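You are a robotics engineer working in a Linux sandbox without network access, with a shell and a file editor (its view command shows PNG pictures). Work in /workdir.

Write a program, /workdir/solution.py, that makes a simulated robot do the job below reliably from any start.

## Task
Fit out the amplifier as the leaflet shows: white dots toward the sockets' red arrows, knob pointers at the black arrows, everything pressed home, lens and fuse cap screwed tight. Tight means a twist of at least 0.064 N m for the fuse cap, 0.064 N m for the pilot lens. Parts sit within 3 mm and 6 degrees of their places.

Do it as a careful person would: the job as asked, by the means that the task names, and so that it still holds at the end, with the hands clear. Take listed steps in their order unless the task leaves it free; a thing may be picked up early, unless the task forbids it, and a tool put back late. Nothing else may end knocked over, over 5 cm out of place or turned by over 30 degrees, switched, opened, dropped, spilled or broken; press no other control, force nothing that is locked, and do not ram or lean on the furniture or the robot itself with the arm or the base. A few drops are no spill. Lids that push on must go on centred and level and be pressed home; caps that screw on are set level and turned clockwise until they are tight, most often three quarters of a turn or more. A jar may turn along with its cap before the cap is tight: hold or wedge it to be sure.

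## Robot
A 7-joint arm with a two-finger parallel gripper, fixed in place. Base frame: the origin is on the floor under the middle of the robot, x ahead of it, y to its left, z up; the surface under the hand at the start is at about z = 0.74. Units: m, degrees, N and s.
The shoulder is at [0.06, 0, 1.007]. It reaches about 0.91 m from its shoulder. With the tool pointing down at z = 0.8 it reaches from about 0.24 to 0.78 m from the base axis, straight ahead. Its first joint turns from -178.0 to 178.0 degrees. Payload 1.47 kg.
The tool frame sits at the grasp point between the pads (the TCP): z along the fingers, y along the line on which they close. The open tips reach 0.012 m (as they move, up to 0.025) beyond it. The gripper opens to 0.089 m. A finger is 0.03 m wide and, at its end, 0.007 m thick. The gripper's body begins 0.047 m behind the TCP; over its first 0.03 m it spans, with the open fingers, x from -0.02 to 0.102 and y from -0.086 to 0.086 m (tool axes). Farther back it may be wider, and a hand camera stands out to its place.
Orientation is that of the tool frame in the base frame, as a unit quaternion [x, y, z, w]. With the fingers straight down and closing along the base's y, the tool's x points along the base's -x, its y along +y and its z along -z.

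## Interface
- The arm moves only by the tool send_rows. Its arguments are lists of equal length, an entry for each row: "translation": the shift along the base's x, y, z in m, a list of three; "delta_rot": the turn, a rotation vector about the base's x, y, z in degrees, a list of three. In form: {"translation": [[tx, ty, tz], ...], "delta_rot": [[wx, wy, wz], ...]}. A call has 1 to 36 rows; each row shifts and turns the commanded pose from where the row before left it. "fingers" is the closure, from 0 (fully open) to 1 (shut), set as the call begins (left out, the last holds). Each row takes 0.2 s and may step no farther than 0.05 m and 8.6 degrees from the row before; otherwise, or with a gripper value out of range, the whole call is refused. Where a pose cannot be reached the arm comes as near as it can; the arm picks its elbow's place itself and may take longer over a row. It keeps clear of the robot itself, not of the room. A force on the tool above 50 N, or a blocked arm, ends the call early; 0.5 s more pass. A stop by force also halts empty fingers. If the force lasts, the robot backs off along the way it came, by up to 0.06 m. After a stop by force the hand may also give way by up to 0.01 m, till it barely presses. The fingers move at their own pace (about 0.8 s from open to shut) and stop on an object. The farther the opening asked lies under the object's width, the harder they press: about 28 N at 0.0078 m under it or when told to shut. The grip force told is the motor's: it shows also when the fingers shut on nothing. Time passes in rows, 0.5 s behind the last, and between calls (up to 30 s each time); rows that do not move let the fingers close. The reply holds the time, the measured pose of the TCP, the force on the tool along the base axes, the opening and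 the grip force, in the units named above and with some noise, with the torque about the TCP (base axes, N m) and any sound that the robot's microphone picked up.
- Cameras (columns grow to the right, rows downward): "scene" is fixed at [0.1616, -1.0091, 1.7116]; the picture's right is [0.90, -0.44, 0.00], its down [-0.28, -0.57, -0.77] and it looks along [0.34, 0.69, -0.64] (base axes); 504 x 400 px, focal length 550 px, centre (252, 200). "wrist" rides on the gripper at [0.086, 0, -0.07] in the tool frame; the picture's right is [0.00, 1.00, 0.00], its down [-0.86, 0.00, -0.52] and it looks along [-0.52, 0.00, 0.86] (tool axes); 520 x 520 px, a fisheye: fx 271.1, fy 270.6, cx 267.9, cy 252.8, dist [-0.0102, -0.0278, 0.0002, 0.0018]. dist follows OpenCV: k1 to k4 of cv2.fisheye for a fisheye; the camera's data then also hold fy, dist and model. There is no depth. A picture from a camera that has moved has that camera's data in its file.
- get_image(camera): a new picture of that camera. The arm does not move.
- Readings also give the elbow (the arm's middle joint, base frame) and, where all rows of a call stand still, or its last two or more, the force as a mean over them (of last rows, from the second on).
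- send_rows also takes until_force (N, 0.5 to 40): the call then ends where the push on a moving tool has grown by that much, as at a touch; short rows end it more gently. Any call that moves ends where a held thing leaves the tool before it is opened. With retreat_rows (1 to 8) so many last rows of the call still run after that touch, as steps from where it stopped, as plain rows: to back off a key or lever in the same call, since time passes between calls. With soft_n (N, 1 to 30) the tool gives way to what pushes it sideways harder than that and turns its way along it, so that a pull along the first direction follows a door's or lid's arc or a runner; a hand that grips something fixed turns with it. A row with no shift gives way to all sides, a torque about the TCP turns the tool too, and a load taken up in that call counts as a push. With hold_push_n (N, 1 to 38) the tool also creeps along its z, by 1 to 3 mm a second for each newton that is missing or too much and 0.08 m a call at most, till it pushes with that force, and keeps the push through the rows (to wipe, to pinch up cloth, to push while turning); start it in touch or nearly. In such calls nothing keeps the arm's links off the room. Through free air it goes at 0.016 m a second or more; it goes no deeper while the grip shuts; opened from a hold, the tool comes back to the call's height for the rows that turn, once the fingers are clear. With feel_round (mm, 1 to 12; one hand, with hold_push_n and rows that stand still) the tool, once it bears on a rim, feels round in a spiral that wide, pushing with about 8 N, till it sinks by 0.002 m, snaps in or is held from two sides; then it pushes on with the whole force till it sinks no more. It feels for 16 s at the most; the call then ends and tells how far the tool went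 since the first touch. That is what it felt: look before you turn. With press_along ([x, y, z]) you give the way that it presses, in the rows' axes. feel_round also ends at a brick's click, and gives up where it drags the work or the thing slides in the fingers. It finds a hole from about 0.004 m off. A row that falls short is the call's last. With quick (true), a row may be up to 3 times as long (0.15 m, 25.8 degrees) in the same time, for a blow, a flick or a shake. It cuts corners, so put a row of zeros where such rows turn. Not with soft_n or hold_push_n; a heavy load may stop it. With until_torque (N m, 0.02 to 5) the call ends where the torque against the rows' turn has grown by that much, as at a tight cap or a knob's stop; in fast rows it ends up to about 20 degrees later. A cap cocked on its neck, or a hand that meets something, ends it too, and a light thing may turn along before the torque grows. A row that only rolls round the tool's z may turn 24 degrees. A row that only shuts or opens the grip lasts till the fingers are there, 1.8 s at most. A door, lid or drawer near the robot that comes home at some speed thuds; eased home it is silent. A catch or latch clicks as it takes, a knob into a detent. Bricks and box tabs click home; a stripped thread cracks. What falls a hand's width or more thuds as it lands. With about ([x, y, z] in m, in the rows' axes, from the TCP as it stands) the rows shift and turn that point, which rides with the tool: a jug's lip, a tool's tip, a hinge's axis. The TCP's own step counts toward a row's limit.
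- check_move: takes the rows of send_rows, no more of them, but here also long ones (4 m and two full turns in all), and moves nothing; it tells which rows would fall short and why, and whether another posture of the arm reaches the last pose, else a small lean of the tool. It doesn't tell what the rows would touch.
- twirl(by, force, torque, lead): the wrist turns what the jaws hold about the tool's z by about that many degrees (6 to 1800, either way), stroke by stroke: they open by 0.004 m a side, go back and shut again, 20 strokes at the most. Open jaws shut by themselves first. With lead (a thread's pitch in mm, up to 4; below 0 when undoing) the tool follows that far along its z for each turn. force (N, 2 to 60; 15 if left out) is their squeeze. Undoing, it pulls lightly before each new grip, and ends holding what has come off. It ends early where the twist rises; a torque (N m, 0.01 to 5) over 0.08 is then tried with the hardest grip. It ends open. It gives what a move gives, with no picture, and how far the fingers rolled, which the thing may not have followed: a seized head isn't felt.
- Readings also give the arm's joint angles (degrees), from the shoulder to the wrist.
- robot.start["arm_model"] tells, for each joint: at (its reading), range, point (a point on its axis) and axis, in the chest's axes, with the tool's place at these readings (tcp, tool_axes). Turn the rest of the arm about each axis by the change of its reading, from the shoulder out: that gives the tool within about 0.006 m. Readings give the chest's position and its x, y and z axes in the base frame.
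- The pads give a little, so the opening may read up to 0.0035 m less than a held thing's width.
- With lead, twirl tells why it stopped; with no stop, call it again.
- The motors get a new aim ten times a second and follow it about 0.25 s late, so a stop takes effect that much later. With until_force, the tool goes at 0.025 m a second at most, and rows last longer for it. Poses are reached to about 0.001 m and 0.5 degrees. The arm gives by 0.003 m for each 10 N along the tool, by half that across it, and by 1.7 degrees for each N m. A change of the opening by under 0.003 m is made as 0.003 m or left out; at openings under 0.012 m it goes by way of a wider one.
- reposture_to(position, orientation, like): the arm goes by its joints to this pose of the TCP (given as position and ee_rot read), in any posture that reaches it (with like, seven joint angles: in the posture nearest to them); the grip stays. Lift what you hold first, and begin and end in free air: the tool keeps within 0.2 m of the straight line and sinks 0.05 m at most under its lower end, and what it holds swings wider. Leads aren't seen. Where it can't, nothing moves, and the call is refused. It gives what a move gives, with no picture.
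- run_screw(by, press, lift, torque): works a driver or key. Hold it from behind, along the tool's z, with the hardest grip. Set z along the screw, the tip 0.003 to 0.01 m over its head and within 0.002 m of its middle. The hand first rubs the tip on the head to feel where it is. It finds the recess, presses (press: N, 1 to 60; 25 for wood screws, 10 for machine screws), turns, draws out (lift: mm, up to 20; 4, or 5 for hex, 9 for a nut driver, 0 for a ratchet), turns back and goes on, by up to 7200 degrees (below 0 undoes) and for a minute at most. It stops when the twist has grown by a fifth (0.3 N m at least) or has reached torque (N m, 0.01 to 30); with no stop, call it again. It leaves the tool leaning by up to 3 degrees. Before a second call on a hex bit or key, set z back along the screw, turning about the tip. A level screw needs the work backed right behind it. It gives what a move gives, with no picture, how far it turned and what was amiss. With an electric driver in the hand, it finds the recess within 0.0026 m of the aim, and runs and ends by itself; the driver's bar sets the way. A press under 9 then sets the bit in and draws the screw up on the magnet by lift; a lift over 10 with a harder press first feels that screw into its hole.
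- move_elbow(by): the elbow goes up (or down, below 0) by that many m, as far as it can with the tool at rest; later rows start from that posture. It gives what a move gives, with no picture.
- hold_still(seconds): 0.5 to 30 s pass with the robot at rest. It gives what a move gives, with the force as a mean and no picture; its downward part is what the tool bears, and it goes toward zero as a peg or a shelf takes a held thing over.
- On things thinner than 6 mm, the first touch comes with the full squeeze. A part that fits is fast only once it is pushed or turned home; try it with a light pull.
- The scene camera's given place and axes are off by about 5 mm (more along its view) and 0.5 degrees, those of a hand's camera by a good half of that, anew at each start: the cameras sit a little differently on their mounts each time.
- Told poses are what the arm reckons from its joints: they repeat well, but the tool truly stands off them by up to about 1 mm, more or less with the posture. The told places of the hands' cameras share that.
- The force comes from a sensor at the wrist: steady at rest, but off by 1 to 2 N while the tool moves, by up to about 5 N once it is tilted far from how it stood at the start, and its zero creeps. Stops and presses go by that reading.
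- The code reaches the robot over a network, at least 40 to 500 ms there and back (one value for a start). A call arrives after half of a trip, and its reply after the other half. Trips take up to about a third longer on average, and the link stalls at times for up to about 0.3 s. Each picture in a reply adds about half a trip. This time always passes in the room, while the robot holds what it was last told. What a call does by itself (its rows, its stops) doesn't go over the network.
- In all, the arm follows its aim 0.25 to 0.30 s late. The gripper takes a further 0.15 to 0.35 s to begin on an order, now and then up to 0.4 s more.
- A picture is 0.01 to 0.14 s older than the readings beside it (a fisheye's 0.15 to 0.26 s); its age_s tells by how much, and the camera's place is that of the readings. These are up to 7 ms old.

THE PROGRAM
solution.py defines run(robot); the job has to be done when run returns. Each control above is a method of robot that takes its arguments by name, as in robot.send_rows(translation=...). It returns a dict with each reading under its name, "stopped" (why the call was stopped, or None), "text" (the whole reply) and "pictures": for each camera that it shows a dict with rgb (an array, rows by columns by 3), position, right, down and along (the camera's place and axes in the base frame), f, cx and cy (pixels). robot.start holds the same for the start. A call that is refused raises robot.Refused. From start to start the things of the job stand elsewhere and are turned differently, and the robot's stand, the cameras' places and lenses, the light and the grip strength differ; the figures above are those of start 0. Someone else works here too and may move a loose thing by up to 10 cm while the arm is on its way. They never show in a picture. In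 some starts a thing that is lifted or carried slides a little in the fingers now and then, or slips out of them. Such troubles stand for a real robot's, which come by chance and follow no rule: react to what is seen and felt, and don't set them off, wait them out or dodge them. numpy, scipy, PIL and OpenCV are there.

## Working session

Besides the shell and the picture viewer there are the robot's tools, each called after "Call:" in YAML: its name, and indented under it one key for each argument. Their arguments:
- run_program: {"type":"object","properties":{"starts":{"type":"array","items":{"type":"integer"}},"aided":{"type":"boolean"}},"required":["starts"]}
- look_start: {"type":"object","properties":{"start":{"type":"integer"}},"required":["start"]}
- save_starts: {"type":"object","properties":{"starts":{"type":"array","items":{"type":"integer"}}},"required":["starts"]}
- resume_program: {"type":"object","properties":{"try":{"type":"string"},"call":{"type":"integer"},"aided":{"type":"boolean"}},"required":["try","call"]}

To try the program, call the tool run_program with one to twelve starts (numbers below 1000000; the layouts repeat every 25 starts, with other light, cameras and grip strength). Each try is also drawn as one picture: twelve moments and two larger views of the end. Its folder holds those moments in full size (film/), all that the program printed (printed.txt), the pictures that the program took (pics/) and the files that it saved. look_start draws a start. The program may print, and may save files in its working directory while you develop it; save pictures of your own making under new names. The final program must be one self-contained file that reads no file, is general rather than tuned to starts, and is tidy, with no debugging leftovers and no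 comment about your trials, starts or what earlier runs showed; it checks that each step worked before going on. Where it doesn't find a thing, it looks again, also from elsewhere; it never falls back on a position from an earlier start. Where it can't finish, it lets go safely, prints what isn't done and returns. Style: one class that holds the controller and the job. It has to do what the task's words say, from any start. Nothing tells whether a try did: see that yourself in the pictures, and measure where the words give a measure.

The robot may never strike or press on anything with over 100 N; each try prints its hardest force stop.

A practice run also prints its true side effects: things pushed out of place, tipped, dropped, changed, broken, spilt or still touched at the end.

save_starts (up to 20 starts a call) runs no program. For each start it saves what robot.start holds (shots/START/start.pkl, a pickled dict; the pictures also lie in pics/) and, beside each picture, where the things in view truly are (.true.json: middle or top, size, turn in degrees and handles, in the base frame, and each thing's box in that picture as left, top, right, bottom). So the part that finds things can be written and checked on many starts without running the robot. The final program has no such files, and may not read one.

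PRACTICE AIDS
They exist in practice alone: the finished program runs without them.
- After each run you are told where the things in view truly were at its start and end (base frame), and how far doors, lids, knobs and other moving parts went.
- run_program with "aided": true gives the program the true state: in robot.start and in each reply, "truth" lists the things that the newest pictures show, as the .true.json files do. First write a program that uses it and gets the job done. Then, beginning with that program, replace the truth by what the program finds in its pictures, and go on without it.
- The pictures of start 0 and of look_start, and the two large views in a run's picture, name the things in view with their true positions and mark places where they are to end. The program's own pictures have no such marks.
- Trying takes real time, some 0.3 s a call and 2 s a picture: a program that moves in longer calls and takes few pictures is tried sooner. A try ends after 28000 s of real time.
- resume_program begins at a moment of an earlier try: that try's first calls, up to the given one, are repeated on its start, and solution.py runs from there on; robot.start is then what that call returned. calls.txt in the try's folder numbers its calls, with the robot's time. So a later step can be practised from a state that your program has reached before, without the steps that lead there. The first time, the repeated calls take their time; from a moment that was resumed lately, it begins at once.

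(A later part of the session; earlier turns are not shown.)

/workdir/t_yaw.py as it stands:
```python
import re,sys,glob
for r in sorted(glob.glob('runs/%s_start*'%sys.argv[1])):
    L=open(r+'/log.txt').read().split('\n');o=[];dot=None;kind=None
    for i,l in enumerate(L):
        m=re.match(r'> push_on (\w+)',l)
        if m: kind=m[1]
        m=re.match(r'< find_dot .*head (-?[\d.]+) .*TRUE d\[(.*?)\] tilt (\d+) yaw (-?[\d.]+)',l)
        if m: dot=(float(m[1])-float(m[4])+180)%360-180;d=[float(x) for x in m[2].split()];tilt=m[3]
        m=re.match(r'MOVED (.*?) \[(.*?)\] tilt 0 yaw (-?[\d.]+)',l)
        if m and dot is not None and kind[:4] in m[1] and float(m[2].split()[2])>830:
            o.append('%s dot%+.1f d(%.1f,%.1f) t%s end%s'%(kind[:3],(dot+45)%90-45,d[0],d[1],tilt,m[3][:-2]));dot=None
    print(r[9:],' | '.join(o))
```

```bash
cd /workdir && cat src/50_see.py
```

```text
    # ------------------------------------------------------------------------------ finding parts

    def read(self, view):
        """Adds to a view how much each pixel speaks for each material, its edges, and how far it sees freely."""
        if hasattr(view, "votes"):
            return view
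        groups = [(placed(self.bench, [box(*TABLE_TOP, 700, TABLE)]), ["table"]), (placed(self.bench, GROUND[1:]), ["board"]),
                  (placed(self.bench, HOLDERS), ["white", "board"]), (placed(self.bench, [LABEL]), ["white", "cream", "grey"]),
                  (placed(self.bench, [LEADS]), ["table", "red", "wine", "blue", "rust", "black", "grey"]),
                  (placed(self.amp, CHASSIS[:1]), ["plate", "gold", "black"]), (placed(self.amp, CHASSIS[1:]), ["black", "grey"]),
                  (placed(self.amp, FITTINGS), ["white", "black", "gold"]), (placed(self.bench, SURROUNDINGS), [])]
        view.rays = pixel_rays(view, 2)
        depth, which = cast(view.pose[:3, 3], view.rays, [solid for solids, _ in groups for solid in solids])
        size = view.rgb.shape[1::-1]
        group = np.repeat([*range(len(groups)), len(groups) - 1], [len(solids) for solids, _ in groups] + [1])[which]
        group = cv2.resize(group.astype(np.uint8), size, interpolation=cv2.INTER_NEAREST)
        view.depth = cv2.resize(depth, size, interpolation=cv2.INTER_NEAREST) * view.mask
        view.free = view.depth.copy()

        smooth = cv2.GaussianBlur(view.rgb, (0, 0), 0.6)
        plain = [(group == index) & (view.depth > 0) & (view.depth < 500 + 1500 * (view.dist is None)) for index in (0, 1)]
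        for pixels, tint in zip(plain[::-1], ((0.61, 0.51, 0.43), 1)):
            if pixels.sum() > 4000:
                tints = smooth[pixels][::5]
                brightness = tints.sum(1)
                low, high = np.percentile(brightness, (45, 80))
                self.white = tints[(brightness >= low) & (brightness <= high)].mean(0) / tint
        logs = np.log(smooth / np.float32(self.white) / 1.04 + 0.04)
        view.colour = colour = cv2.transform(logs, np.float32([[1 / 3, 1 / 3, 1 / 3], [1, -1, 0], [0, -1, 1]]))
        likely = {}
        for name, modes in COLOURS.items():
            modes = np.float32(modes)
            if name == "board" and plain[1].sum() > 4000:
                modes[:, 1:3] += np.clip(np.median(colour[plain[1]][::5, 1:], 0) - modes[0, 1:3], -0.04, 0.04)
            squares = [cv2.transform(((colour - mode[:3]) / mode[3:]) ** 2, np.ones((1, 3), np.float32)) for mode in modes]
            likely[name] = sum(np.exp(-0.5 * square) / (2 * mode[3:].prod()) for square, mode in zip(squares, modes))
        glare = np.float32(600) * ((smooth.max(2) > 250) & (smooth.min(2) > 200))
        for name in ("cream", "white", "metal", "chrome", "gold"):
            likely[name] += glare * (2 if name == "cream" else 1)
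        view.bare = np.float32((group == 0) & (likely["table"] > 20))

        # On the plain table, faint edges and anything with much shading may be those of polished metal.
        contrast = colour * np.float32([1, 2.5, 2.5])
        dx, dy = (cv2.Sobel(contrast, cv2.CV_32F, *order, scale=0.125) for order in ((1, 0), (0, 1)))
        gain = cv2.blur(np.float32(1 + 1.65 * (group == 0)), (3, 3))
        view.slopes = np.dstack([(dx * dx).sum(2), 2 * (dx * dy).sum(2), (dy * dy).sum(2), gain])
        shading = cv2.GaussianBlur(np.hypot(*(cv2.GaussianBlur(d[..., 0], (0, 0), 1.2) for d in (dx, dy))), (0, 0), 2)
        shiny = (group == 0) * (1 - 1 / (1 + (shading / 0.018) ** 4))

        behind = np.zeros(group.shape, np.float32)
        for index, (_, names) in enumerate(groups[:-1]):
            near = cv2.dilate((group == index).astype(np.uint8), np.ones((5, 5)))
            behind = np.maximum(behind, near * np.max([likely[name] for name in names], 0))
        likely["any"] = 10.0
        votes = np.array([likely[name] / (likely[name] + behind * (1 - shiny * (name == "metal")) + 5 * (name != "any")) - 0.3
                          for name in MATERIALS])
        votes[:3] += (group == len(groups) - 1) * -np.minimum(votes[:3], 0)
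        votes[3:] *= group != len(groups) - 1
        view.votes = np.float32(votes)
        return view

    def hide(self, views, part):
        """Keeps the pixels that show other parts from counting for this one."""
        solids = self.part_solids(part)
        for view in views:
            covered = cast(view.pose[:3, 3], self.read(view).rays, solids)[1] >= 0
            view.free = view.depth * cv2.resize(np.uint8(~covered), view.depth.shape[::-1], interpolation=cv2.INTER_NEAREST)

    @staticmethod
    def evidence(kind, poses, view):
        """How much a view speaks for each pose of a part, and how much it could at best."""
        eye = view.pose[:3, 3]
        if kind.round:
            poses = along(poses[:, :3, 3], poses[:, :3, 2], eye - middle(kind, poses))
        sight = unit(np.einsum("nij,ni->nj", poses[:, :3, :3], eye - middle(kind, poses)))

        def locate(points):
            world = apply(poses, points).astype(np.float32)
            pixels = project(view, world)
            return pixels, sample(view.free, pixels) > np.linalg.norm(world - eye, axis=-1) - 8

        spots, edges = kind.spots, kind.edges
        pixels, seen = locate(spots[:, :3])
        weight = spots[:, 6] * np.where(spots[:, 3:6].any(1), np.maximum(sight @ spots[:, 3:6].T, 0), 1)
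        if kind is GUARD:
            ray = apply(invert(poses), eye)[:, None] - spots[:, :3]
            cross = spots[:, :2] + ray[..., :2] * ((100 - spots[:, 2]) / np.maximum(ray[..., 2], 1e-3))[..., None]
            weight *= (spots[:, 2] > 99) | (np.abs(cross) > (68, 22)).any(-1)
        pixels[..., 1] += spots[:, 7] * view.votes.shape[1]
        score = (seen * weight * sample(view.votes.reshape(-1, view.votes.shape[2]), pixels)).sum(1)
        shown = (seen * weight).sum(1) / (weight.sum(1) + 1e-6)

        pixels, seen = locate(edges[:, :3])
        tangent = project(view, apply(poses, edges[:, :3] + edges[:, 3:6])) - pixels
        facing = np.clip(5 * np.maximum(sight @ edges[:, 6:9].T, sight @ edges[:, 9:12].T), 0, 1)
        length = 4 * facing * edges[:, 12] * np.sqrt(np.maximum(1 - (sight @ edges[:, 3:6].T) ** 2, 0))
        tx, ty = np.moveaxis(unit(tangent), -1, 0)
        slopes = sample(view.slopes, pixels)
        across = np.sqrt(np.maximum(slopes[..., 0] * ty * ty - slopes[..., 1] * tx * ty + slopes[..., 2] * tx * tx, 0))
        if kind.name == "shield":
            across *= slopes[..., 3]
        score += (seen * length * (across / (across + 0.08) - 0.25)).sum(1)
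        return score, (0.7 * weight.sum(1) + 0.5 * length.sum(1)) * (0.25 + 0.75 * shown)

    def rate(self, kind, poses, views, support):
        """The evidence for poses of a part, less a forfeit where it would float or sink into its support."""
        score, upright = np.zeros(len(poses)), (lean(poses[:, :3, 2]) < 30) & (kind.standing is not None)
        for looks, which in ((kind.standing, upright), (kind, ~upright)):
            if which.any():
                found, possible = np.sum([self.evidence(looks, poses[which], view) for view in views], 0)
                score[which] = found / (possible + 1)
        score -= upright * (0.1 + lean(poses[:, :3, 2]) / 100)
        if support:
            resting = along(poses[:, :3, 3], poses[:, :3, 2], -Z) if kind.round else poses
            gaps = distance(apply(resting, kind.skin), support, 5.0)
            upper = kind.skin[:, 2] > kind.height / 2
            low, high = gaps[:, ~upper].min(1), gaps[:, upper].min(1)
            forfeit = 6 * np.maximum(-gaps.min(1) - 0.7, 0) + 2 * np.abs(np.minimum(low, high)) + 0.5 * np.abs(np.maximum(low, high))
            score -= forfeit / 250
            if kind.round:
                centre = middle(kind, poses)
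                raised = centre[:, 2] - self.ground(centre) - kind.radius
                stands = lean(poses[:, :3, 2]) < 20
                if kind.keyed:
                    stands &= np.linalg.norm(poses[:, None, :3, 3] - self.seats(), axis=2).min(1) < 25
                score -= 0.008 * np.clip(raised - 4, 0, 20) * ~stands
        return score

    def refine(self, kind, at, views, support, spread, rounds=12):
        """Improves a pose by random search; the spread is that of shifts along and turns about its own axes."""
        rng, half = np.random.default_rng(0), pose(kind.height / 2 * Z)
        mean, root, best = np.zeros(6), np.diag(np.asarray(spread, float)), (-np.inf, at)
        for _ in range(rounds):
            noise = rng.standard_normal((24, 6))
            steps = mean + np.vstack([noise, -noise, np.zeros(6)]) @ root.T
            poses = at @ half @ pose(steps[:, :3]) @ turn(steps[:, 3:]) @ invert(half)
            scores = self.rate(kind, poses, views, support)
            order = np.argsort(-scores)[:10]
            if scores[order[0]] > best[0]:
                best = scores[order[0]], poses[order[0]]
            offsets = steps[order] - mean
            values, vectors = np.linalg.eigh(0.3 * root @ root.T + 0.06 * offsets.T @ offsets)
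            mean, root = steps[order].mean(0), vectors * np.sqrt(np.maximum(values, 0))
        return best

    def support(self, part):
        """What a part could rest on."""
        fixed = placed(self.bench, GROUND + HOLDERS + BEHIND_LEAFLET) + placed(self.amp, CHASSIS + FITTINGS)
        return fixed + self.part_solids(part)

    def ground(self, points):
        """The height of the table, the board or the chassis under points."""
        kit, amp = apply(invert(self.bench), points), apply(invert(self.amp), points)
        on_board = (np.abs(kit[..., 0] - 40) < 150) & (np.abs(kit[..., 1]) < 350)
        on_amp = (np.abs(amp[..., 0]) < 95) & (np.abs(amp[..., 1]) < 160)
        return self.bench[2, 3] + np.select([on_amp, on_board], [PLATE, BOARD], TABLE)

    def guesses(self, kind, spot):
        """Rough poses of a part whose key colour shows at a spot."""
        floor = np.array([spot[0], spot[1], self.ground(spot)])
        if kind is GUARD:
            yaw, x, z = grid(np.arange(0, 360, 12), np.arange(-36, 37, 12), (-40, -27, -14))
            lies = turn(X, 90) @ turn(Z, np.array([0, 16, -16, 90])), turn(X, np.array([180]))
            poses = turn(Z, yaw) @ pose(np.stack([x, -z, 0 * x], -1)) @ resting(kind, np.concatenate(lies))[:, None]
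            return pose(floor) @ poses.reshape(-1, 4, 4)
        coloured = kind.spots[:, 7] == MATERIALS.index(kind.key)
        key = np.average(kind.spots[coloured, 2], weights=kind.spots[coloured, 6])
        if kind.height > 40:
            yaw, tilt, slide = grid(np.arange(0, 360, 12), (90,), (-16, -8, 0, 8, 16) if kind.key in ("blue", "metal") else (0,))
        else:
            yaw, tilt, slide = grid(np.arange(0, 360, 20), (30, 90, 135, 165)[:2 if kind is KNOB else 4], (kind.height / 2 - key,))
        lying = pose(floor + kind.radius * Z) @ turn(Z, yaw) @ turn(Y, tilt) @ pose(-(key + slide)[:, None] * Z)
        x, y = grid((-6, 0, 6), (-6, 0, 6))
        return np.concatenate([lying, pose(floor + np.stack([x, y, 0 * x], -1))])

    def spots(self, kind, views, centre, reach):
        """Places within reach of the centre where the views show a part's key colour."""
        step = 3
        points = plan_view(pose(centre) @ pose(rot=self.bench[:3, :3]), reach[0], reach[1], step)
        points[..., 2] = self.ground(points) + kind.show
        beside = (points[..., 2] < PLATE - 20 + kind.show) | (max(reach) < 200)
        total, weights, found = 0, 0.05, []
        for view in views:
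            pixels, away = project(view, points), view.pose[:3, 3] - points
            span = np.linalg.norm(away, axis=-1)
            weight = (sample(view.free, pixels) > span - 8) * (away[..., 2] / span) ** 6 * (300 / span) ** 2
            votes = view.votes[[MATERIALS.index(kind.key), -1]]
            total, weights = total + weight[..., None] * sample(np.dstack(votes), pixels), weights + weight
        shares = total / weights[..., None]
        blurred = cv2.GaussianBlur(shares, (0, 0), min(kind.radius, 40) / 2.2 / step)
        if kind is SHIELD.standing:
            blurred = cv2.GaussianBlur(shares, (0, 0), 0.8) - 2 * blurred - 0.6
        for strength in cv2.split(blurred):
            peaks = (strength == cv2.dilate(strength, np.ones((7, 7)))) & (strength > -0.2) & (weights > 0.1) & beside
            found.append(points[peaks][np.argsort(-strength[peaks])])
        return np.vstack([found[0][:6 + 3 * kind.count], found[1][:8 * (kind.height < 40)]])

    def detect(self, part, views, centre, reach, refuted=()):
        """The best pose for a part within reach of the centre, and how well the views bear it out."""
        kind, support, rough = part.kind, self.support(part), []
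        self.hide(views, part)
        likely = [at for at in (part.last if part.at is None else part.at, self.stand(kind)) if at is not None
                  and np.abs(apply(invert(pose(centre, self.bench[:3, :3])), middle(kind, at))[:2] / reach).max() < 1]
        if kind.standing:
            likely += [upturned(kind, at) for at in likely]
            likely += [pose(spot - kind.height * Z) for spot in self.spots(kind.standing, views, centre, reach)]
        for poses in [self.guesses(kind, spot) for spot in self.spots(kind, views, centre, reach)] + [at[None] for at in likely]:
            near = self.nearest(views, middle(kind, poses[0]))
            scores = self.rate(kind, poses, near, None) + 0.2 * (len(poses) == 1)
            for _ in range(3):
                index = scores.argmax()
                rough.append((scores[index], poses[index], near))
                scores[poses[:, :3, 2] @ poses[index, :3, 2] > 0.75] = -9
        rough = [guess for guess in rough if all(np.linalg.norm(middle(kind, guess[1]) - place) > 35 for place in refuted)]
        rough.sort(key=lambda guess: -guess[0])
        spread = [3, 3, 6 if kind.height > 40 else 3] + [8, 8, 12 * (kind is GUARD)]
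        fits = [(*self.refine(kind, at, near, support, spread, 8), near) for score, at, near in rough[:12] if score > -1]
        fits.sort(key=lambda fit: distance(middle(kind, fit[1])[None], placed(self.bench, GROUND[1:]), 200)[0] / 1200 - fit[0])
        fits = [fit for fit in fits if np.linalg.norm(middle(kind, fit[1]) - middle(kind, fits[0][1])) < 60]
        fits = [self.polish(kind, at, near, support) for _, at, near in fits[:2 if kind.round else 5]]
        return max(fits, key=lambda fit: fit[0], default=(0, None))

    def stand(self, kind):
        """The pose of the guard or the fuse in its stand on the board."""
        return self.bench @ STANDS[kind.name] if kind.name in STANDS else None

    def seats(self):
        """Where a valve's foot can stand: in the rings on the board and in the sockets."""
        return np.vstack([apply(self.bench, [(x, y, BOARD + 1) for x, y in RINGS]),
                          apply(self.amp, [(x, y, VALVE_FOOT) for x, y in SOCKETS])])

    def polish(self, kind, at, views, support):
        """The best pose near a rough one; a part that seems to stand is taken to stand straight."""
        for size in (5.0, 2.0, 1.0)[kind.round:]:
            score, at = self.refine(kind, at, views, support, size * np.array([1, 1, 1, 3, 3, 3 * (kind is GUARD)]), 14)
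        stand = self.stand(kind)
        if stand is not None and np.linalg.norm(middle(kind, at) - middle(kind, stand)) < 12 and lean(at[:3, 2]) < 20:
            return score, stand
        seats = self.seats()
        apart = np.linalg.norm(seats - at[:3, 3], axis=1)
        if kind.keyed and lean(at[:3, 2]) < 30 and apart.min() < 25:
            return score, pose(seats[apart.argmin()])
        on_head = kind in (SHIELD, KNOB, CAP) and lean(at[:3, 2]) > 140
        if on_head or (kind.round and lean(at[:3, 2]) < 40):
            foot = middle(kind, at) * [1, 1, 0]
            foot[2] = self.ground(foot) + kind.keyed
            plumb = along(foot, Z, at[:3, 0])
            plumb = self.refine(kind, upturned(kind, plumb) if on_head else plumb, views, support, [1.5, 1.5, 0, 0, 0, 0])
            foot[:2], ring = plumb[1][:2, 3], level(np.arange(0.0, 360, 30))
            rim = self.ground(foot + (kind.radius - 2) * ring)
            open_ground = np.abs(distance(foot + (kind.radius + 3) * ring + 3 * Z, support) - 3).max() < 0.5
            if plumb[0] > score - (0.2 if open_ground else 0.07) and rim.max() < foot[2] + 1:
                return plumb
        return score, at

    @staticmethod
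    def nearest(views, point):
        """The views that show a point best."""
        def merit(view):
            away = view.pose[:3, 3] - point
            span = np.linalg.norm(away)
            ring = point + 20 * level(np.arange(0.0, 360, 60)) + 10 * Z
            return (sample(view.depth, project(view, ring)) > span - 45).mean() * away[2] / span ** 2
        ranked = sorted(views, key=merit, reverse=True)
        return [view for view in ranked[:3] if merit(view) >= 0.25 * merit(ranked[0])]

    def survey(self, stations, sought=None):
        """Looks over the bench for the loose parts but the sought one, and for bare places on the table; gives the views."""
        solids, views = self.solids() + placed(self.bench, [box(-500, 500, -600, 600, 600, 855)]), []
        for x, y in stations:
            try:
                views.append(self.look(apply(self.bench, (x, y, BOARD)), 310, solids))
            except RuntimeError:
                continue
        if len(views) < 4:
            raise RuntimeError("the bench can't be looked over")
        self.take_stock(views, sought)
        return views

    def check_rings(self, views, loose):
        """Finds the valves that stand in the rings on the board."""
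        self.hide(views, None)
        for x, y in RINGS:
            at = self.bench @ pose((x, y, BOARD + 1))
            near = self.nearest(views, at[:3, 3])
            rated = [(self.refine(kind, at, near, None, (1, 1, 0, 0, 0, 0), 4)[0], kind) for kind in KINDS if kind.keyed]
            quality, kind = max(rated, key=lambda pair: pair[0])
            for part in [part for part in loose if part.kind is kind and part.at is None and quality > 0.56][:1]:
                part.at, part.quality = at, quality

    def take_stock(self, views, sought=None):
        """The fuse is too small for these views; it is looked for in its stand from close by."""
        loose = [part for part in self.parts if not part.fitted and part.kind is not FUSE and part is not sought]
        for part in loose:
            part.at, part.last = None, part.at
        self.check_rings(views, loose)
        for (centre, reach), least in zip(REGIONS, (0.25, 0.4)):
            for part in loose:
                if part.at is None:
                    quality, at = self.detect(part, views, apply(self.bench, centre), reach)
                    part.at, part.quality = at if quality > least else None, quality
        x0, x1, y0, y1 = TABLE_TOP
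        x, y = grid(np.arange(x0 + 110, x1 - 100, 30), np.arange(y0 + 110, 520, 30))
        spots = apply(self.bench, np.stack([x, y, TABLE + 0 * x], -1))
        discs = spots[:, None] + np.vstack([radius * level(np.arange(0.0, 360, 15)) for radius in (15, 30, 45, 60)])
        bare = np.max([sample(view.bare * view.mask, project(view, discs)) for view in views], 0)
        self.bare = spots[bare.mean(1) > 0.97]
```

```bash
cd /workdir && cat src/55_marks.py src/10_util.py
```

```text
    def inspect(self, part):
        """Looks at a loose part from two sides and corrects its pose; gives the views, or None if it isn't there."""
        kind = part.kind
        for _ in range(3):
            target, solids, reach = middle(kind, part.at), self.solids(), 140 + kind.height / 2
            aslant = (kind.keyed or kind is FUSE) and lean(part.at[:3, 2]) < 20
            try:
                views = [self.look(target, reach, solids, 0.7 * aslant * unit(target * [1, 1, 0]) - Z)]
                views.append(self.look(target, reach, solids, apart_from=views))
            except RuntimeError:
                return None
            quality, at = self.detect(part, views, target, (15 + kind.height / 2,) * 2)
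            if quality < kind.least:
                quality, at = self.detect(part, views, target, (150, 150))
            if quality < kind.least:
                return None
            swapped = kind is KNOB and at[:3, 2] @ part.at[:3, 2] < -0.5
            part.at, part.quality = upturned(kind, at) if swapped else at, quality
            if np.linalg.norm(middle(kind, at) - target) < 40:
                return views
        return None

    def candidates(self, part):
        """The poses in which a loose part may be found: its last one, then those that surveys show, best first."""
        if part.at is not None:
            yield part.at
        refuted = []
        for stations in SURVEYS:
            part.at = None
            views = self.survey(stations, part)
            for _ in range(5):
                part.at = None
                quality, at = max((self.detect(part, views, apply(self.bench, centre), reach, refuted) for centre, reach in REGIONS),
                                  key=lambda fit: fit[0])
                if quality < 0.15:
                    break
                refuted.append(middle(part.kind, at))
                yield at

    def locate(self, part):
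        """Finds a loose part and its neighbours from close by; searches the bench if it is gone."""
        for part.at in self.candidates(part):
            views = self.inspect(part)
            if views:
                self.follow_neighbours(part, views)
                return views
        part.at = None
        raise RuntimeError(f"the {part.kind.name} wasn't found")

    def follow_neighbours(self, part, views):
        for other in self.parts:
            if other is not part and other.at is not None and not other.fitted and other.kind is not FUSE:
                centre = middle(other.kind, other.at)
                if np.linalg.norm(centre - middle(part.kind, part.at)) < 50 + other.kind.height / 2 + part.kind.height / 2:
                    quality, at = self.detect(other, views, centre, (40, 40))
                    if quality > other.kind.least and np.linalg.norm(middle(other.kind, at) - centre) < 50:
                        other.at = at

    def dot_in(self, view, part):
        """The heading of a standing valve's white dot, if the view shows it, and the heading that it is seen from."""
        at = along(part.at[:3, 3], part.at[:3, 2], view.pose[:3, 3] - part.at[:3, 3])
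        shifts = np.arange(-2.5, 2.51, 0.1)
        scores = self.rate(part.kind.collar, at @ pose(np.outer(shifts, Y)), [self.read(view)], None)
        at = at @ pose(np.average(shifts, weights=np.exp(40 * (scores - scores.max()))) * Y)
        at = along(at[:3, 3], at[:3, 2], view.pose[:3, 3] - at[:3, 3])
        height, angle = np.meshgrid(np.arange(10, 36.1, 0.4), np.arange(-75, 75.1, 1.5), indexing="ij")
        band = sample(view.rgb / np.float32(self.white), project(view, apply(at, 15.5 * level(angle) + height[..., None] * Z))).min(2)
        y, x = np.mgrid[-11:12, -11:12] * 0.4
        disc, ring = np.hypot(x, y) < 2.2, (np.hypot(x, y) > 3.7) & (np.hypot(x, y) < 4.6)
        inner = cv2.erode(band, disc.astype(np.uint8))
        outer = cv2.filter2D(band, -1, np.float32(ring / ring.sum()))
        contrast = (inner - outer) / (outer + 0.15) * (np.abs(height - part.kind.dot) < 4) * (np.abs(angle) < 58)
        i, j = np.unravel_index(contrast.argmax(), contrast.shape)
        facing = heading(at[:3, 0])
        self.dbg = band, contrast.max(), height[i, j]
        if contrast[i, j] < 0.25:
            return None, facing
        near = np.hypot(height - height[i, j], (angle - angle[i, j]) * 0.27) < 4.2
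        weight = np.clip(band - (inner[i, j] + outer[i, j]) / 2, 0, inner[i, j] - outer[i, j]) * near
        return facing + np.average(angle, weights=weight), facing

    def find_dot(self, part):
        """Looks round a standing valve and turns its pose so that x points to its white dot."""
        solids, foot = self.solids(), part.at[:3, 3]
        headings, seen = np.arange(0, 360, 10), []
        side = heading(self.shoulder - foot)
        for _ in range(7):
            view = self.look(foot + part.kind.dot * Z + 15 * level(side), 150, solids, -level(side) - 1.1 * Z, aims=WIDE_AIMS)
            dot, facing = self.dot_in(view, part)
            if dot is not None and (abs(wrap(dot - facing)) < 28 or abs(wrap(dot - side)) < 8):
                part.at = along(foot, part.at[:3, 2], level(dot))
                return
            seen += [facing, side]
            unseen = np.abs(wrap(headings[:, None] - np.array(seen))).min(1)
            side = dot if dot is not None else headings[np.minimum(unseen, 90).argmax()]
        raise RuntimeError(f"the {part.kind.name}'s dot wasn't seen")

    def end_is_closed(self, shield, end):
        """Looks at an end of a shield, given as a pose with z outward, for the lid with its small hole."""
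        view = self.look(end[:3, 3], 150, self.solids(), -end[:3, 2] - 0.8 * Z, aims=WIDE_AIMS)
        x, y = grid(np.arange(-5, 5.1, 0.5), np.arange(-5, 5.1, 0.5))
        circles = np.array([2.4, 4.5, 7.2, 9.5])[:, None, None] * level(np.arange(0.0, 360, 15)) + np.stack([x, y, 0 * x], -1)[:, None, None]
        logs = np.log(sample(view.rgb, project(view, apply(end, circles))) + 10)
        core, inner, outer, face = np.moveaxis(logs @ np.transpose([[1 / 3, 1 / 3, 1 / 3], [3, -3, 0], [0, -3, 3]]), 1, 0)
        step = np.percentile(((outer - inner) * unit((outer - inner).mean(1, keepdims=True))).sum(2), 20, axis=1)
        ratio = (step / (np.linalg.norm([inner - core, face - outer], axis=3).sum(0).mean(1) + 0.04)).max()
        self.dbg = ratio, unit(view.pose[:3, 3] - end[:3, 3]) @ end[:3, 2]
        return ratio > 0.6

    def find_open_end(self, shield):
        """Turns a shield's pose so that its foot is the open end."""
        ends = [shield.at @ pose(SHIELD.height * Z), shield.at @ turn(X, 180)]
        outlook = [distance(apply(end, 30 * Z)[None] + 20 * Z, self.solids(shield))[0]
                   + 30 * end[:3, 2] @ (3 * Z + unit((self.shoulder - end[:3, 3]) * [1, 1, 0])) for end in ends]
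        which = np.argmax(outlook)
        if self.end_is_closed(shield, ends[which]) == bool(which):
            shield.at = upturned(SHIELD, shield.at)

    @staticmethod
    def pointer_in(view, at):
        """The heading of the dark line on a standing knob, if the view shows it."""
        top, grey = apply(at, KNOB.height * Z), view.rgb.sum(2)
        along_line, across = np.arange(3, 8.6, 0.25), np.arange(-2.4, 2.41, 0.1)
        strip = along_line[:, None, None] * X + across[:, None] * Y
        frames = pose(top) @ turn(Z, np.arange(0, 360, 5))
        shades = sample(grey, project(view, apply(frames, strip.reshape(-1, 3)))).reshape(len(frames), *strip.shape[:2])
        light = np.median(shades)
        best = shades[..., np.abs(across) < 1].mean((1, 2)).argmin()
        if shades[best].min(1).mean() > 0.8 * light:
            return None
        frame = frames[best]
        for _ in range(3):
            shade = sample(grey, project(view, apply(frame, strip)))
            dark = np.maximum(0.8 * np.percentile(shade, 75, axis=1) + 0.2 * shade.min(1) - shade.T, 0)
            slope, offset = np.polyfit(along_line, across @ dark / (dark.sum(0) + 1e-6), 1)
            frame = frame @ pose(offset * Y) @ turn(Z, np.degrees(np.arctan(slope)))
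        return heading(frame[:3, 0])

    def find_pointer(self, knob, views):
        """Turns the pose of a knob that stands on either end so that x is its pointer, or that it stands on its head."""
        at = pose(middle(KNOB, knob.at) - KNOB.height / 2 * Z)
        pointers = [level(angle) for angle in (self.pointer_in(view, at) for view in views) if angle is not None]
        knob.at = along(at[:3, 3], Z, sum(pointers)) if pointers else upturned(KNOB, at)

    def check_chassis(self):
        """Measures the chassis's place anew, since it stands loose."""
        view = self.look(apply(self.amp, (-55, 0, PLATE)), 215, self.solids())
        try:
            amp = self.register([view], self.amp)[0]
        except RuntimeError:
            rough = self.match_chassis(view, self.amp[:2, 3], 120, heading(self.amp[:, 0]) + np.arange(-20, 21, 2), 2)[1]
            amp = self.register([view], pose(self.amp[2, 3] * Z) @ rough)[0]
        amp[2, 3] = self.amp[2, 3]
        for part in self.parts:
            if part.fitted:
                part.at = amp @ invert(self.amp) @ part.at
        self.amp = amp

# ---------------------------------------------------------------------------------- geometry

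def unit(v):
    v = np.asarray(v, float)
    return v / (np.linalg.norm(v, axis=-1, keepdims=True) + 1e-12)


def pose(p=(0, 0, 0), rot=np.eye(3)):
    p, rot = np.asarray(p, float), np.asarray(rot, float)
    out = np.zeros(np.broadcast_shapes(p.shape[:-1], rot.shape[:-2]) + (4, 4))
    out[..., :3, :3], out[..., :3, 3], out[..., 3, 3] = rot, p, 1
    return out


def turn(axis, degrees=1.0):
    """The pose, or poses, of a turn about an axis through the origin."""
    vector = np.asarray(axis, float) * np.asarray(degrees, float)[..., None]
    rot = Rotation.from_rotvec(vector.reshape(-1, 3), degrees=True).as_matrix()
    return pose(rot=rot.reshape(vector.shape + (3,)))


def along(p, axis, side=X):
    """The pose at p with its z along the axis and its x as near to the side as can be."""
    z = unit(axis)
    y = unit(np.cross(z, np.asarray(side) + 1e-6 * np.array([1, 2, 3])))
    return pose(p, np.stack(np.broadcast_arrays(np.cross(y, z), y, z), -1))


def apply(frame, points):
    points = np.asarray(points, float)
    if points.ndim == 1:
        return frame[..., :3, :3] @ points + frame[..., :3, 3]
    return points @ np.swapaxes(frame[..., :3, :3], -1, -2) + frame[..., None, :3, 3]


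def invert(frame):
    rot = np.swapaxes(frame[..., :3, :3], -1, -2)
    return pose(-(rot @ frame[..., :3, 3:])[..., 0], rot)


def heading(v):
    return np.degrees(np.arctan2(v[..., 1], v[..., 0]))


def level(degrees):
    a = np.radians(degrees)
    return np.stack([np.cos(a), np.sin(a), np.zeros_like(a)], -1)


def lean(v):
    return np.degrees(np.arccos(np.clip(unit(v)[..., 2], -1, 1)))


def wrap(degrees):
    return (degrees + 180) % 360 - 180


def grid(*axes):
    return [a.ravel() for a in np.meshgrid(*[np.asarray(a, float) for a in axes], indexing="ij")]


def box(x0, x1, y0, y1, z0, z1):
    """A solid is a pose and its half sizes: three for a box, radius and half length for a cylinder."""
    return pose(((x0 + x1) / 2, (y0 + y1) / 2, (z0 + z1) / 2)), np.array([x1 - x0, y1 - y0, z1 - z0]) / 2


def cylinder(x, y, radius, z0, z1):
    return pose((x, y, (z0 + z1) / 2)), np.array([radius, (z1 - z0) / 2])


def placed(frame, solids):
    return [(frame @ at, half) for at, half in solids]


def distance(points, solids, limit=30.0):
    """Signed distance of points (..., 3) from the nearest solid, up to the limit."""
    flat = points.reshape(-1, 3).astype(np.float32)
    out = np.full(len(flat), limit, np.float32)
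    low, high = flat.min(0), flat.max(0)
    for at, half in solids:
        reach = np.abs(at[:3, :3]) @ (half if len(half) == 3 else half[[0, 0, 1]]) + limit
        a, b = at[:3, 3] - reach, at[:3, 3] + reach
        if (a > high).any() or (b < low).any():
            continue
        near = np.flatnonzero((flat[:, 2] < b[2]) & (flat[:, 0] > a[0]) & (flat[:, 0] < b[0])
                              & (flat[:, 1] > a[1]) & (flat[:, 1] < b[1]))
        local = ((flat[near] - at[:3, 3]) @ at[:3, :3]).T
        if len(half) == 2:
            local = np.stack([np.hypot(local[0], local[1]), local[2]])
        over = np.abs(local) - half[:, None]
        gap = np.sqrt((np.maximum(over, 0) ** 2).sum(0)) + np.minimum(over.max(0), 0)
        out[near] = np.minimum(out[near], gap)
    return out.reshape(points.shape[:-1])


def clearance(frames, balls, solids, limit=20.0):
    """The least gap between the solids and balls (x, y, z, radius) that ride on each of the frames."""
    gaps = distance(apply(frames, balls[:, :3]), solids, limit + balls[:, 3].max()) - balls[:, 3]
    return np.minimum(gaps.min(-1), limit)


# ---------------------------------------------------------------------------------- the arm

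LINKS = np.array([[0, 0, 0], [0, 0, 293], [52.5, 0, 0], [-77.5, 0, 342.5], [0, 0, 0], [-76, 0, 97], [0, 0, 149.8]])
JOINT_LOW = np.array([-170, -110, -170, 29, -168, -90, -168])
JOINT_HIGH = np.array([170, 112, 170, 175, 168, 160, 168])
HALF_TURN = turn(Z, 180)


def forward(shoulder, joints):
    """The tool's pose and the places of the seven joints."""
    frame, places = pose(shoulder), []
    for i, link in enumerate(LINKS):
        frame = frame @ turn(Y if i % 2 else Z, joints[..., i])
        places.append(frame[..., :3, 3])
        frame = frame @ pose(link)
    return frame @ HALF_TURN, np.stack(places, -2)


def arm_plane(shoulder, tools, roll):
    """For given angles of the last joint: the first, second and fourth joint and the wrist's axis."""
    c, s = np.cos(roll)[..., None], np.sin(roll)[..., None]
    x, y, z, p = (tools[..., :3, i] for i in range(4))
    wrist = p - shoulder - (LINKS[5, 2] + LINKS[6, 2]) * z - LINKS[5, 0] * (s * y - c * x)
    upper, fore = 1j * LINKS[2, 0] + LINKS[1, 2], 1j * LINKS[3, 0] + LINKS[3, 2]
    goal = 1j * np.hypot(wrist[..., 0], wrist[..., 1]) + wrist[..., 2]
    bend = (abs(goal) ** 2 - abs(upper) ** 2 - abs(fore) ** 2) / (2 * abs(upper) * abs(fore))
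    elbow = np.arccos(np.clip(bend, -1, 1)) + np.angle(upper / fore)
    pitch = np.angle(goal / (upper + fore * np.exp(1j * elbow)))
    swing = np.arctan2(wrist[..., 1], wrist[..., 0])
    axis = -s * x - c * y
    ahead = axis[..., 0] * np.cos(swing) + axis[..., 1] * np.sin(swing)
    return swing, pitch, elbow, axis, ahead * np.sin(pitch + elbow) + axis[..., 2] * np.cos(pitch + elbow)


def inverse(shoulder, tools):
    """All postures with the elbow up that reach the tool poses, and the pose that each belongs to."""
    rolls = np.radians(np.linspace(JOINT_LOW[6], JOINT_HIGH[6], 29))
    skew = arm_plane(shoulder, tools[:, None], rolls)[4]
    which, step = np.nonzero(skew[:, :-1] * skew[:, 1:] <= 0)
    tools, low, high, sign = tools[which], rolls[step], rolls[step + 1], np.sign(skew[which, step])
    for _ in range(12):
        roll = (low + high) / 2
        swing, pitch, elbow, axis, skew = arm_plane(shoulder, tools, roll)
        low, high = np.where(skew * sign > 0, roll, low), np.where(skew * sign > 0, high, roll)
    fore = (turn(Z, np.degrees(swing)) @ turn(Y, np.degrees(pitch + elbow)))[:, :3, :3]
    axis, z = np.einsum("nij,ni->nj", fore, axis), np.einsum("nij,ni->nj", fore, tools[:, :3, 2])
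    twist = np.arctan2(-axis[:, 0], axis[:, 1])
    nod = np.arctan2(z[:, 0] * np.cos(twist) + z[:, 1] * np.sin(twist), z[:, 2])
    joints = np.degrees(np.stack([swing, pitch, 0 * swing, elbow, twist, nod, roll], -1))
    good = ((joints > JOINT_LOW) & (joints < JOINT_HIGH)).all(1) & (np.abs(joints[:, 5]) > 14)
    return joints[good], which[good]


def arm_balls(places):
    """Centres and radii of balls that cover the arm from its elbow to its flange."""
    fore = [places[..., 3, :] + t * (places[..., 5, :] - places[..., 3, :]) for t in np.linspace(0, 1, 6)]
    wrist = [places[..., 5, :] + t * (places[..., 6, :] - places[..., 5, :]) for t in (0.3, 0.6)]
    return np.stack(fore + wrist, -2), np.array([85, 90, 85, 80, 80, 80, 75, 60])


def fingertips(opening):
    """How far the tips reach beyond the grasp point."""
    return np.sqrt(55 ** 2 - (opening / 2 - 9) ** 2) - 30.3


def hand_balls(opening):
    """Balls (x, y, z, radius) in the tool frame that cover the fingers, the gripper and the camera."""
    inner, tip = opening / 2, fingertips(opening)
    crank = np.arcsin((inner - 9) / 55) + 0.42
    finger = [(x, inner + 3.5, tip - back, 3.5) for x in (-12, -4, 4, 12) for back in (3, 10)]
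    finger += [(x, inner + 3.5, tip - back, 3.5) for x in (-12, 12) for back in (17, 24, 32)]
    finger += [(x, inner + 7.5, tip - back, 6.5) for x in (-3, 3) for back in (15, 25, 35)]
    finger += [(x, inner + 10, tip - 44, 8) for x in (-8, 8)] + [(0, inner + 18, tip - 49, 10), (0, inner + 26, tip - 59, 10)]
    finger += [(0, 35 + length * np.sin(crank), length * np.cos(crank) - 90.7, 9.5) for length in (22, 36, 50)]
    body = [(x, y, -56, 11) for x in (-14, 14) for y in (-39, -20, 0, 20, 39)]
    body += [(0, y, z, r) for y in (-28, 0, 28) for z, r in ((-74, 27), (-97, 30))]
    body += [(0, y, -122, 36) for y in (-12, 12)] + [(0, 0, -150, 43), (0, 0, -178, 56), (0, -44, -158, 12)]
    body += [(x, y, z, 11) for x, z in ((-33, -88), (-46, -88), (-46, -106)) for y in (-8, 8)]
    body += [(90, 0, -80, 22), (68, 0, -105, 12), (52, 0, -120, 12)]
    return np.array(finger + [(x, -y, z, r) for x, y, z, r in finger] + body)


# ---------------------------------------------------------------------------------- pictures

def project(view, points):
    """Pixel columns and rows of points in a view."""
    local = (points - view.pose[:3, 3]) @ view.pose[:3, :3]
    x, y, z = local[..., 0], local[..., 1], local[..., 2]
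    if view.dist is None:
        scale = 1 / np.maximum(z, 1e-3)
    else:
        r = np.hypot(x, y) + 1e-9
        t = np.minimum(np.arctan2(r, z), 1.6)
        k, t2 = view.dist, t * t
        scale = t * (1 + t2 * (k[0] + t2 * (k[1] + t2 * (k[2] + t2 * k[3])))) / r
    return np.stack([view.fx * x * scale + view.cx, view.fy * y * scale + view.cy], -1)


def sample(image, pixels):
    """An image's values at pixels (..., 2); zero outside of it."""
    count = pixels.size // 2
    flat = np.zeros((-(-count // 1024) * 1024, 2), np.float32)
    flat[:count] = pixels.reshape(-1, 2)
    values = cv2.remap(image, flat.reshape(-1, 1024, 2), None, cv2.INTER_LINEAR)
    return values.reshape(len(flat), -1)[:count].reshape(pixels.shape[:-1] + image.shape[2:])


def plan_view(frame, half_x, half_y, step):
    """A raster of points in a frame's x-y plane, with rows along x and columns along y."""
    x, y = np.meshgrid(np.arange(-half_x, half_x + 1e-6, step), np.arange(-half_y, half_y + 1e-6, step), indexing="ij")
    return apply(frame, np.stack([x, y, 0 * x], -1))


def pixel_rays(view, step):
    """The directions in which every step-th pixel of a view looks."""
    rows, columns = np.mgrid[:view.rgb.shape[0]:step, :view.rgb.shape[1]:step] + (step - 1) / 2
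    x, y = (columns - view.cx) / view.fx, (rows - view.cy) / view.fy
    r = np.hypot(x, y) + 1e-9
    t = np.arctan(r) if view.dist is None else r
    for _ in range(0 if view.dist is None else 5):
        t = r / (1 + np.polyval([*view.dist[::-1], 0], t * t))
    return np.stack([x / r * np.sin(t), y / r * np.sin(t), np.cos(t)], -1) @ view.pose[:3, :3].T


def cast(origin, rays, solids):
    """How far each ray goes till it meets a solid, and which one that is."""
    flat = rays.reshape(-1, 3).astype(np.float32)
    depth, which = np.full(len(flat), 5000, np.float32), np.full(len(flat), -1)
    for index, (at, half) in enumerate(solids):
        offset, size = at[:3, 3] - origin, np.linalg.norm(half)
        span = np.linalg.norm(offset)
        near = np.flatnonzero(flat @ offset >= (np.sqrt(span ** 2 - size ** 2) if span > size else -span))
        o, d = -offset @ at[:3, :3], flat[near] @ at[:3, :3] + 1e-9
        faces = 3 if len(half) == 3 else 1
        walls = [(side * half[-faces:] - o[-faces:]) / d[:, -faces:] for side in (-1, 1)]
        enter, leave = np.minimum(*walls).max(1), np.maximum(*walls).min(1)
        if len(half) == 2:
            a, b = (d[:, :2] ** 2).sum(1), d[:, :2] @ o[:2]
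            root = np.sqrt(np.maximum(b * b - a * (o[:2] @ o[:2] - half[0] ** 2), 0))
            enter, leave = np.maximum(enter, (-b - root) / a), np.minimum(leave, (root - b) / a)
        hit = (enter < leave) & (enter > 0) & (enter < depth[near])
        depth[near[hit]], which[near[hit]] = enter[hit], index
    return depth.reshape(rays.shape[:-1]), which.reshape(rays.shape[:-1])
```

```bash
cd /workdir && cat ed.py && python t_yaw.py 025 | tail -22 | cut -c1-220; grep -hE "^< (seat|press)" runs/025_start12/log.txt runs/025_start22/log.txt | cut -c1-60 | paste -sd'|' | cut -c1-2600; python --version
```

```text
def sub(f,a,b,n=1):
    f='/workdir/src/'+[x for x in __import__('os').listdir('/workdir/src') if x.startswith(f)][0]
    s=open(f).read();assert a in s,(f,a);open(f,'w').write(s.replace(a,b) if n==0 else s.replace(a,b,n))
def cut(f,a,b,new):
    f='/workdir/src/'+[x for x in __import__('os').listdir('/workdir/src') if x.startswith(f)][0]
    s=open(f).read();i=s.index(a);k=s.index(b,i+1) if b else len(s);open(f,'w').write(s[:i]+new+s[k:])
start12 rec dot+0.0 d(-1.1,-0.5) t0 end-85 | cap dot-1.0 d(-0.4,-0.4) t0 end-85 | pre dot-0.4 d(-0.4,-0.4) t0 end-91 | pre dot-0.3 d(-0.1,1.5) t0 end-89 | pow dot+0.6 d(-0.1,-0.4) t0 end-91 | pow dot+0.6 d(-0.1,-0.5) t0 
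start14 rec dot+0.6 d(0.4,-0.9) t0 end89 | cap dot+0.7 d(0.4,0.1) t0 end89 | pre dot+0.3 d(0.4,0.1) t0 end88 | pre dot+0.2 d(0.4,0.1) t0 end89 | pow dot-1.4 d(0.2,0.1) t0 end91 | pow dot+0.1 d(0.4,-0.9) t0 end90
start16 rec dot+0.3 d(-0.6,-0.4) t0 end-90 | cap dot-1.1 d(-0.6,-0.4) t0 end-88 | pre dot-0.1 d(0.4,0.6) t0 end-91 | pre dot-0.9 d(-1.6,0.6) t0 end-89 | pow dot-1.2 d(-0.3,0.6) t0 end-90 | pow dot+0.6 d(0.4,-0.4) t0 end-
start17 rec dot+0.2 d(0.3,-0.8) t0 end-90 | cap dot+0.6 d(-0.7,-1.0) t0 end-88 | pre dot+0.1 d(1.0,0.0) t0 end-90 | pre dot+1.5 d(-0.7,0.2) t0 end-91 | pow dot+0.0 d(0.3,-0.8) t0 end-91 | pow dot+1.4 d(0.3,-0.8) t0 end-9
start19 rec dot-1.2 d(1.1,0.1) t0 end-88 | cap dot-0.7 d(0.8,0.1) t0 end-89 | pre dot-0.2 d(1.1,-0.9) t0 end-90 | pre dot-2.5 d(-0.2,1.1) t0 end-87 | pow dot+1.0 d(-0.2,1.1) t0 end-90 | pow dot-0.4 d(0.1,0.1) t0 end-89
start20 rec dot-0.9 d(0.4,-1.5) t0 end-85 | cap dot+1.5 d(-0.6,-0.5) t0 end-92 | pre dot+0.3 d(0.3,-0.5) t0 end-91 | pre dot+0.8 d(0.3,-2.5) t0 end-91 | pow dot-0.2 d(-0.1,-1.5) t0 end-90 | pow dot+0.6 d(-1.1,-0.5) t0 en
start21 rec dot+2.0 d(-1.2,-0.4) t0 end-92 | cap dot-0.1 d(0.8,-1.5) t0 end-90 | pre dot+0.2 d(0.7,-2.5) t0 end-90 | pre dot-1.1 d(-0.3,0.5) t0 end-90 | pow dot-0.9 d(0.8,-0.5) t0 end-89 | pow dot-0.4 d(-0.7,-0.6) t0 end
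start22 rec dot-1.4 d(0.6,-0.2) t0 end-89 | cap dot+0.8 d(-0.3,-1.2) t0 end-91 | pre dot+1.4 d(-0.7,-1.2) t0 end-91 | pre dot-0.4 d(-0.4,-0.3) t0 end-89 | pow dot-1.1 d(0.6,-0.2) t0 end-89 | pow dot+0.0 d(-0.4,-0.2) t0 e
start23 rec dot+0.2 d(-0.4,0.1) t0 end-90 | cap dot-1.2 d(1.4,0.1) t0 end-89 | pre dot+1.2 d(0.6,0.0) t0 end-90 | pre dot+0.4 d(-0.3,1.1) t0 end-89 | pow dot+0.5 d(0.7,-0.9) t0 end-91 | pow dot+1.1 d(0.4,-0.9) t0 end-91
start24 rec dot-0.2 d(-0.4,1.7) t0 end-89 | cap dot+0.8 d(-0.4,-0.5) t0 end-91 | pre dot-0.1 d(0.6,-0.3) t0 end-88 | pre dot-0.5 d(-1.4,0.7) t0 end-89 | pow dot-0.4 d(0.6,1.5) t0 end-90 | pow dot+0.5 d(-0.9,0.6) t0 end-9
< press -1.43 set() |< seat  above 3.1 |< seat  above 0.1 |< press 0.40 {'snap'} |< seat  above 3.3 |< press -0.30 {'snap'} |< seat  above 0.6 |< press -0.40 {'snap'} |< seat  above 1.0 |< seat  above 0.6 |< press -0.70 {'snap'} |< seat  above 0.8 |< press -0.40 {'snap'} |< seat  above 0.9 |< seat  above 0.7 |< press -0.30 {'snap'} |< seat  above 0.3 |< press -0.80 {'snap'} |< seat  above -0.0 |< press -1.00 {'snap'} |< seat  above 3.2 |< press 1.10 {'snap'} |< seat  above 0.9 |< press -0.20 set() |< press -0.20 set() |< press 0.00 set() |< seat  above 2.9 |< press 1.00 {'snap'} |< seat  above 3.1 |< press 1.20 {'snap'} |< seat  above 3.0 |< press 1.30 {'snap'} |< press -0.27 set() |< seat  above 4.1 |< seat  above 0.8 |< press 0.60 {'snap'} |< seat  above 0.3 |< seat  above 0.8 |< press -0.20 {'snap'} |< seat  above 1.1 |< seat  above 1.0 |< press -0.30 {'snap'} |< seat  above 0.7 |< seat  above 0.6 |< press -0.50 {'snap'} |< seat  above 0.4 |< seat  above 0.8 |< press -0.40 {'snap'} |< seat  above 4.5 |< seat  above 0.9 |< press -0.30 {'snap'} |< seat  above 0.2 |< press -0.80 {'snap'} |< seat  above 0.4 |< press -0.70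 {'snap'} |< seat  above 2.2 |< press 1.20 {'snap'} |< seat  above 1.0 |< press -0.10 set() |< press -0.30 set() |< press 0.10 set() |< seat  above 4.0 |< press 1.00 {'snap'} |< seat  above 2.4 cpu2|< press 1.10 {'snap'} |< seat  above 2.3 |< press 1.10 {'snap'} 
Python 3.13.15
```

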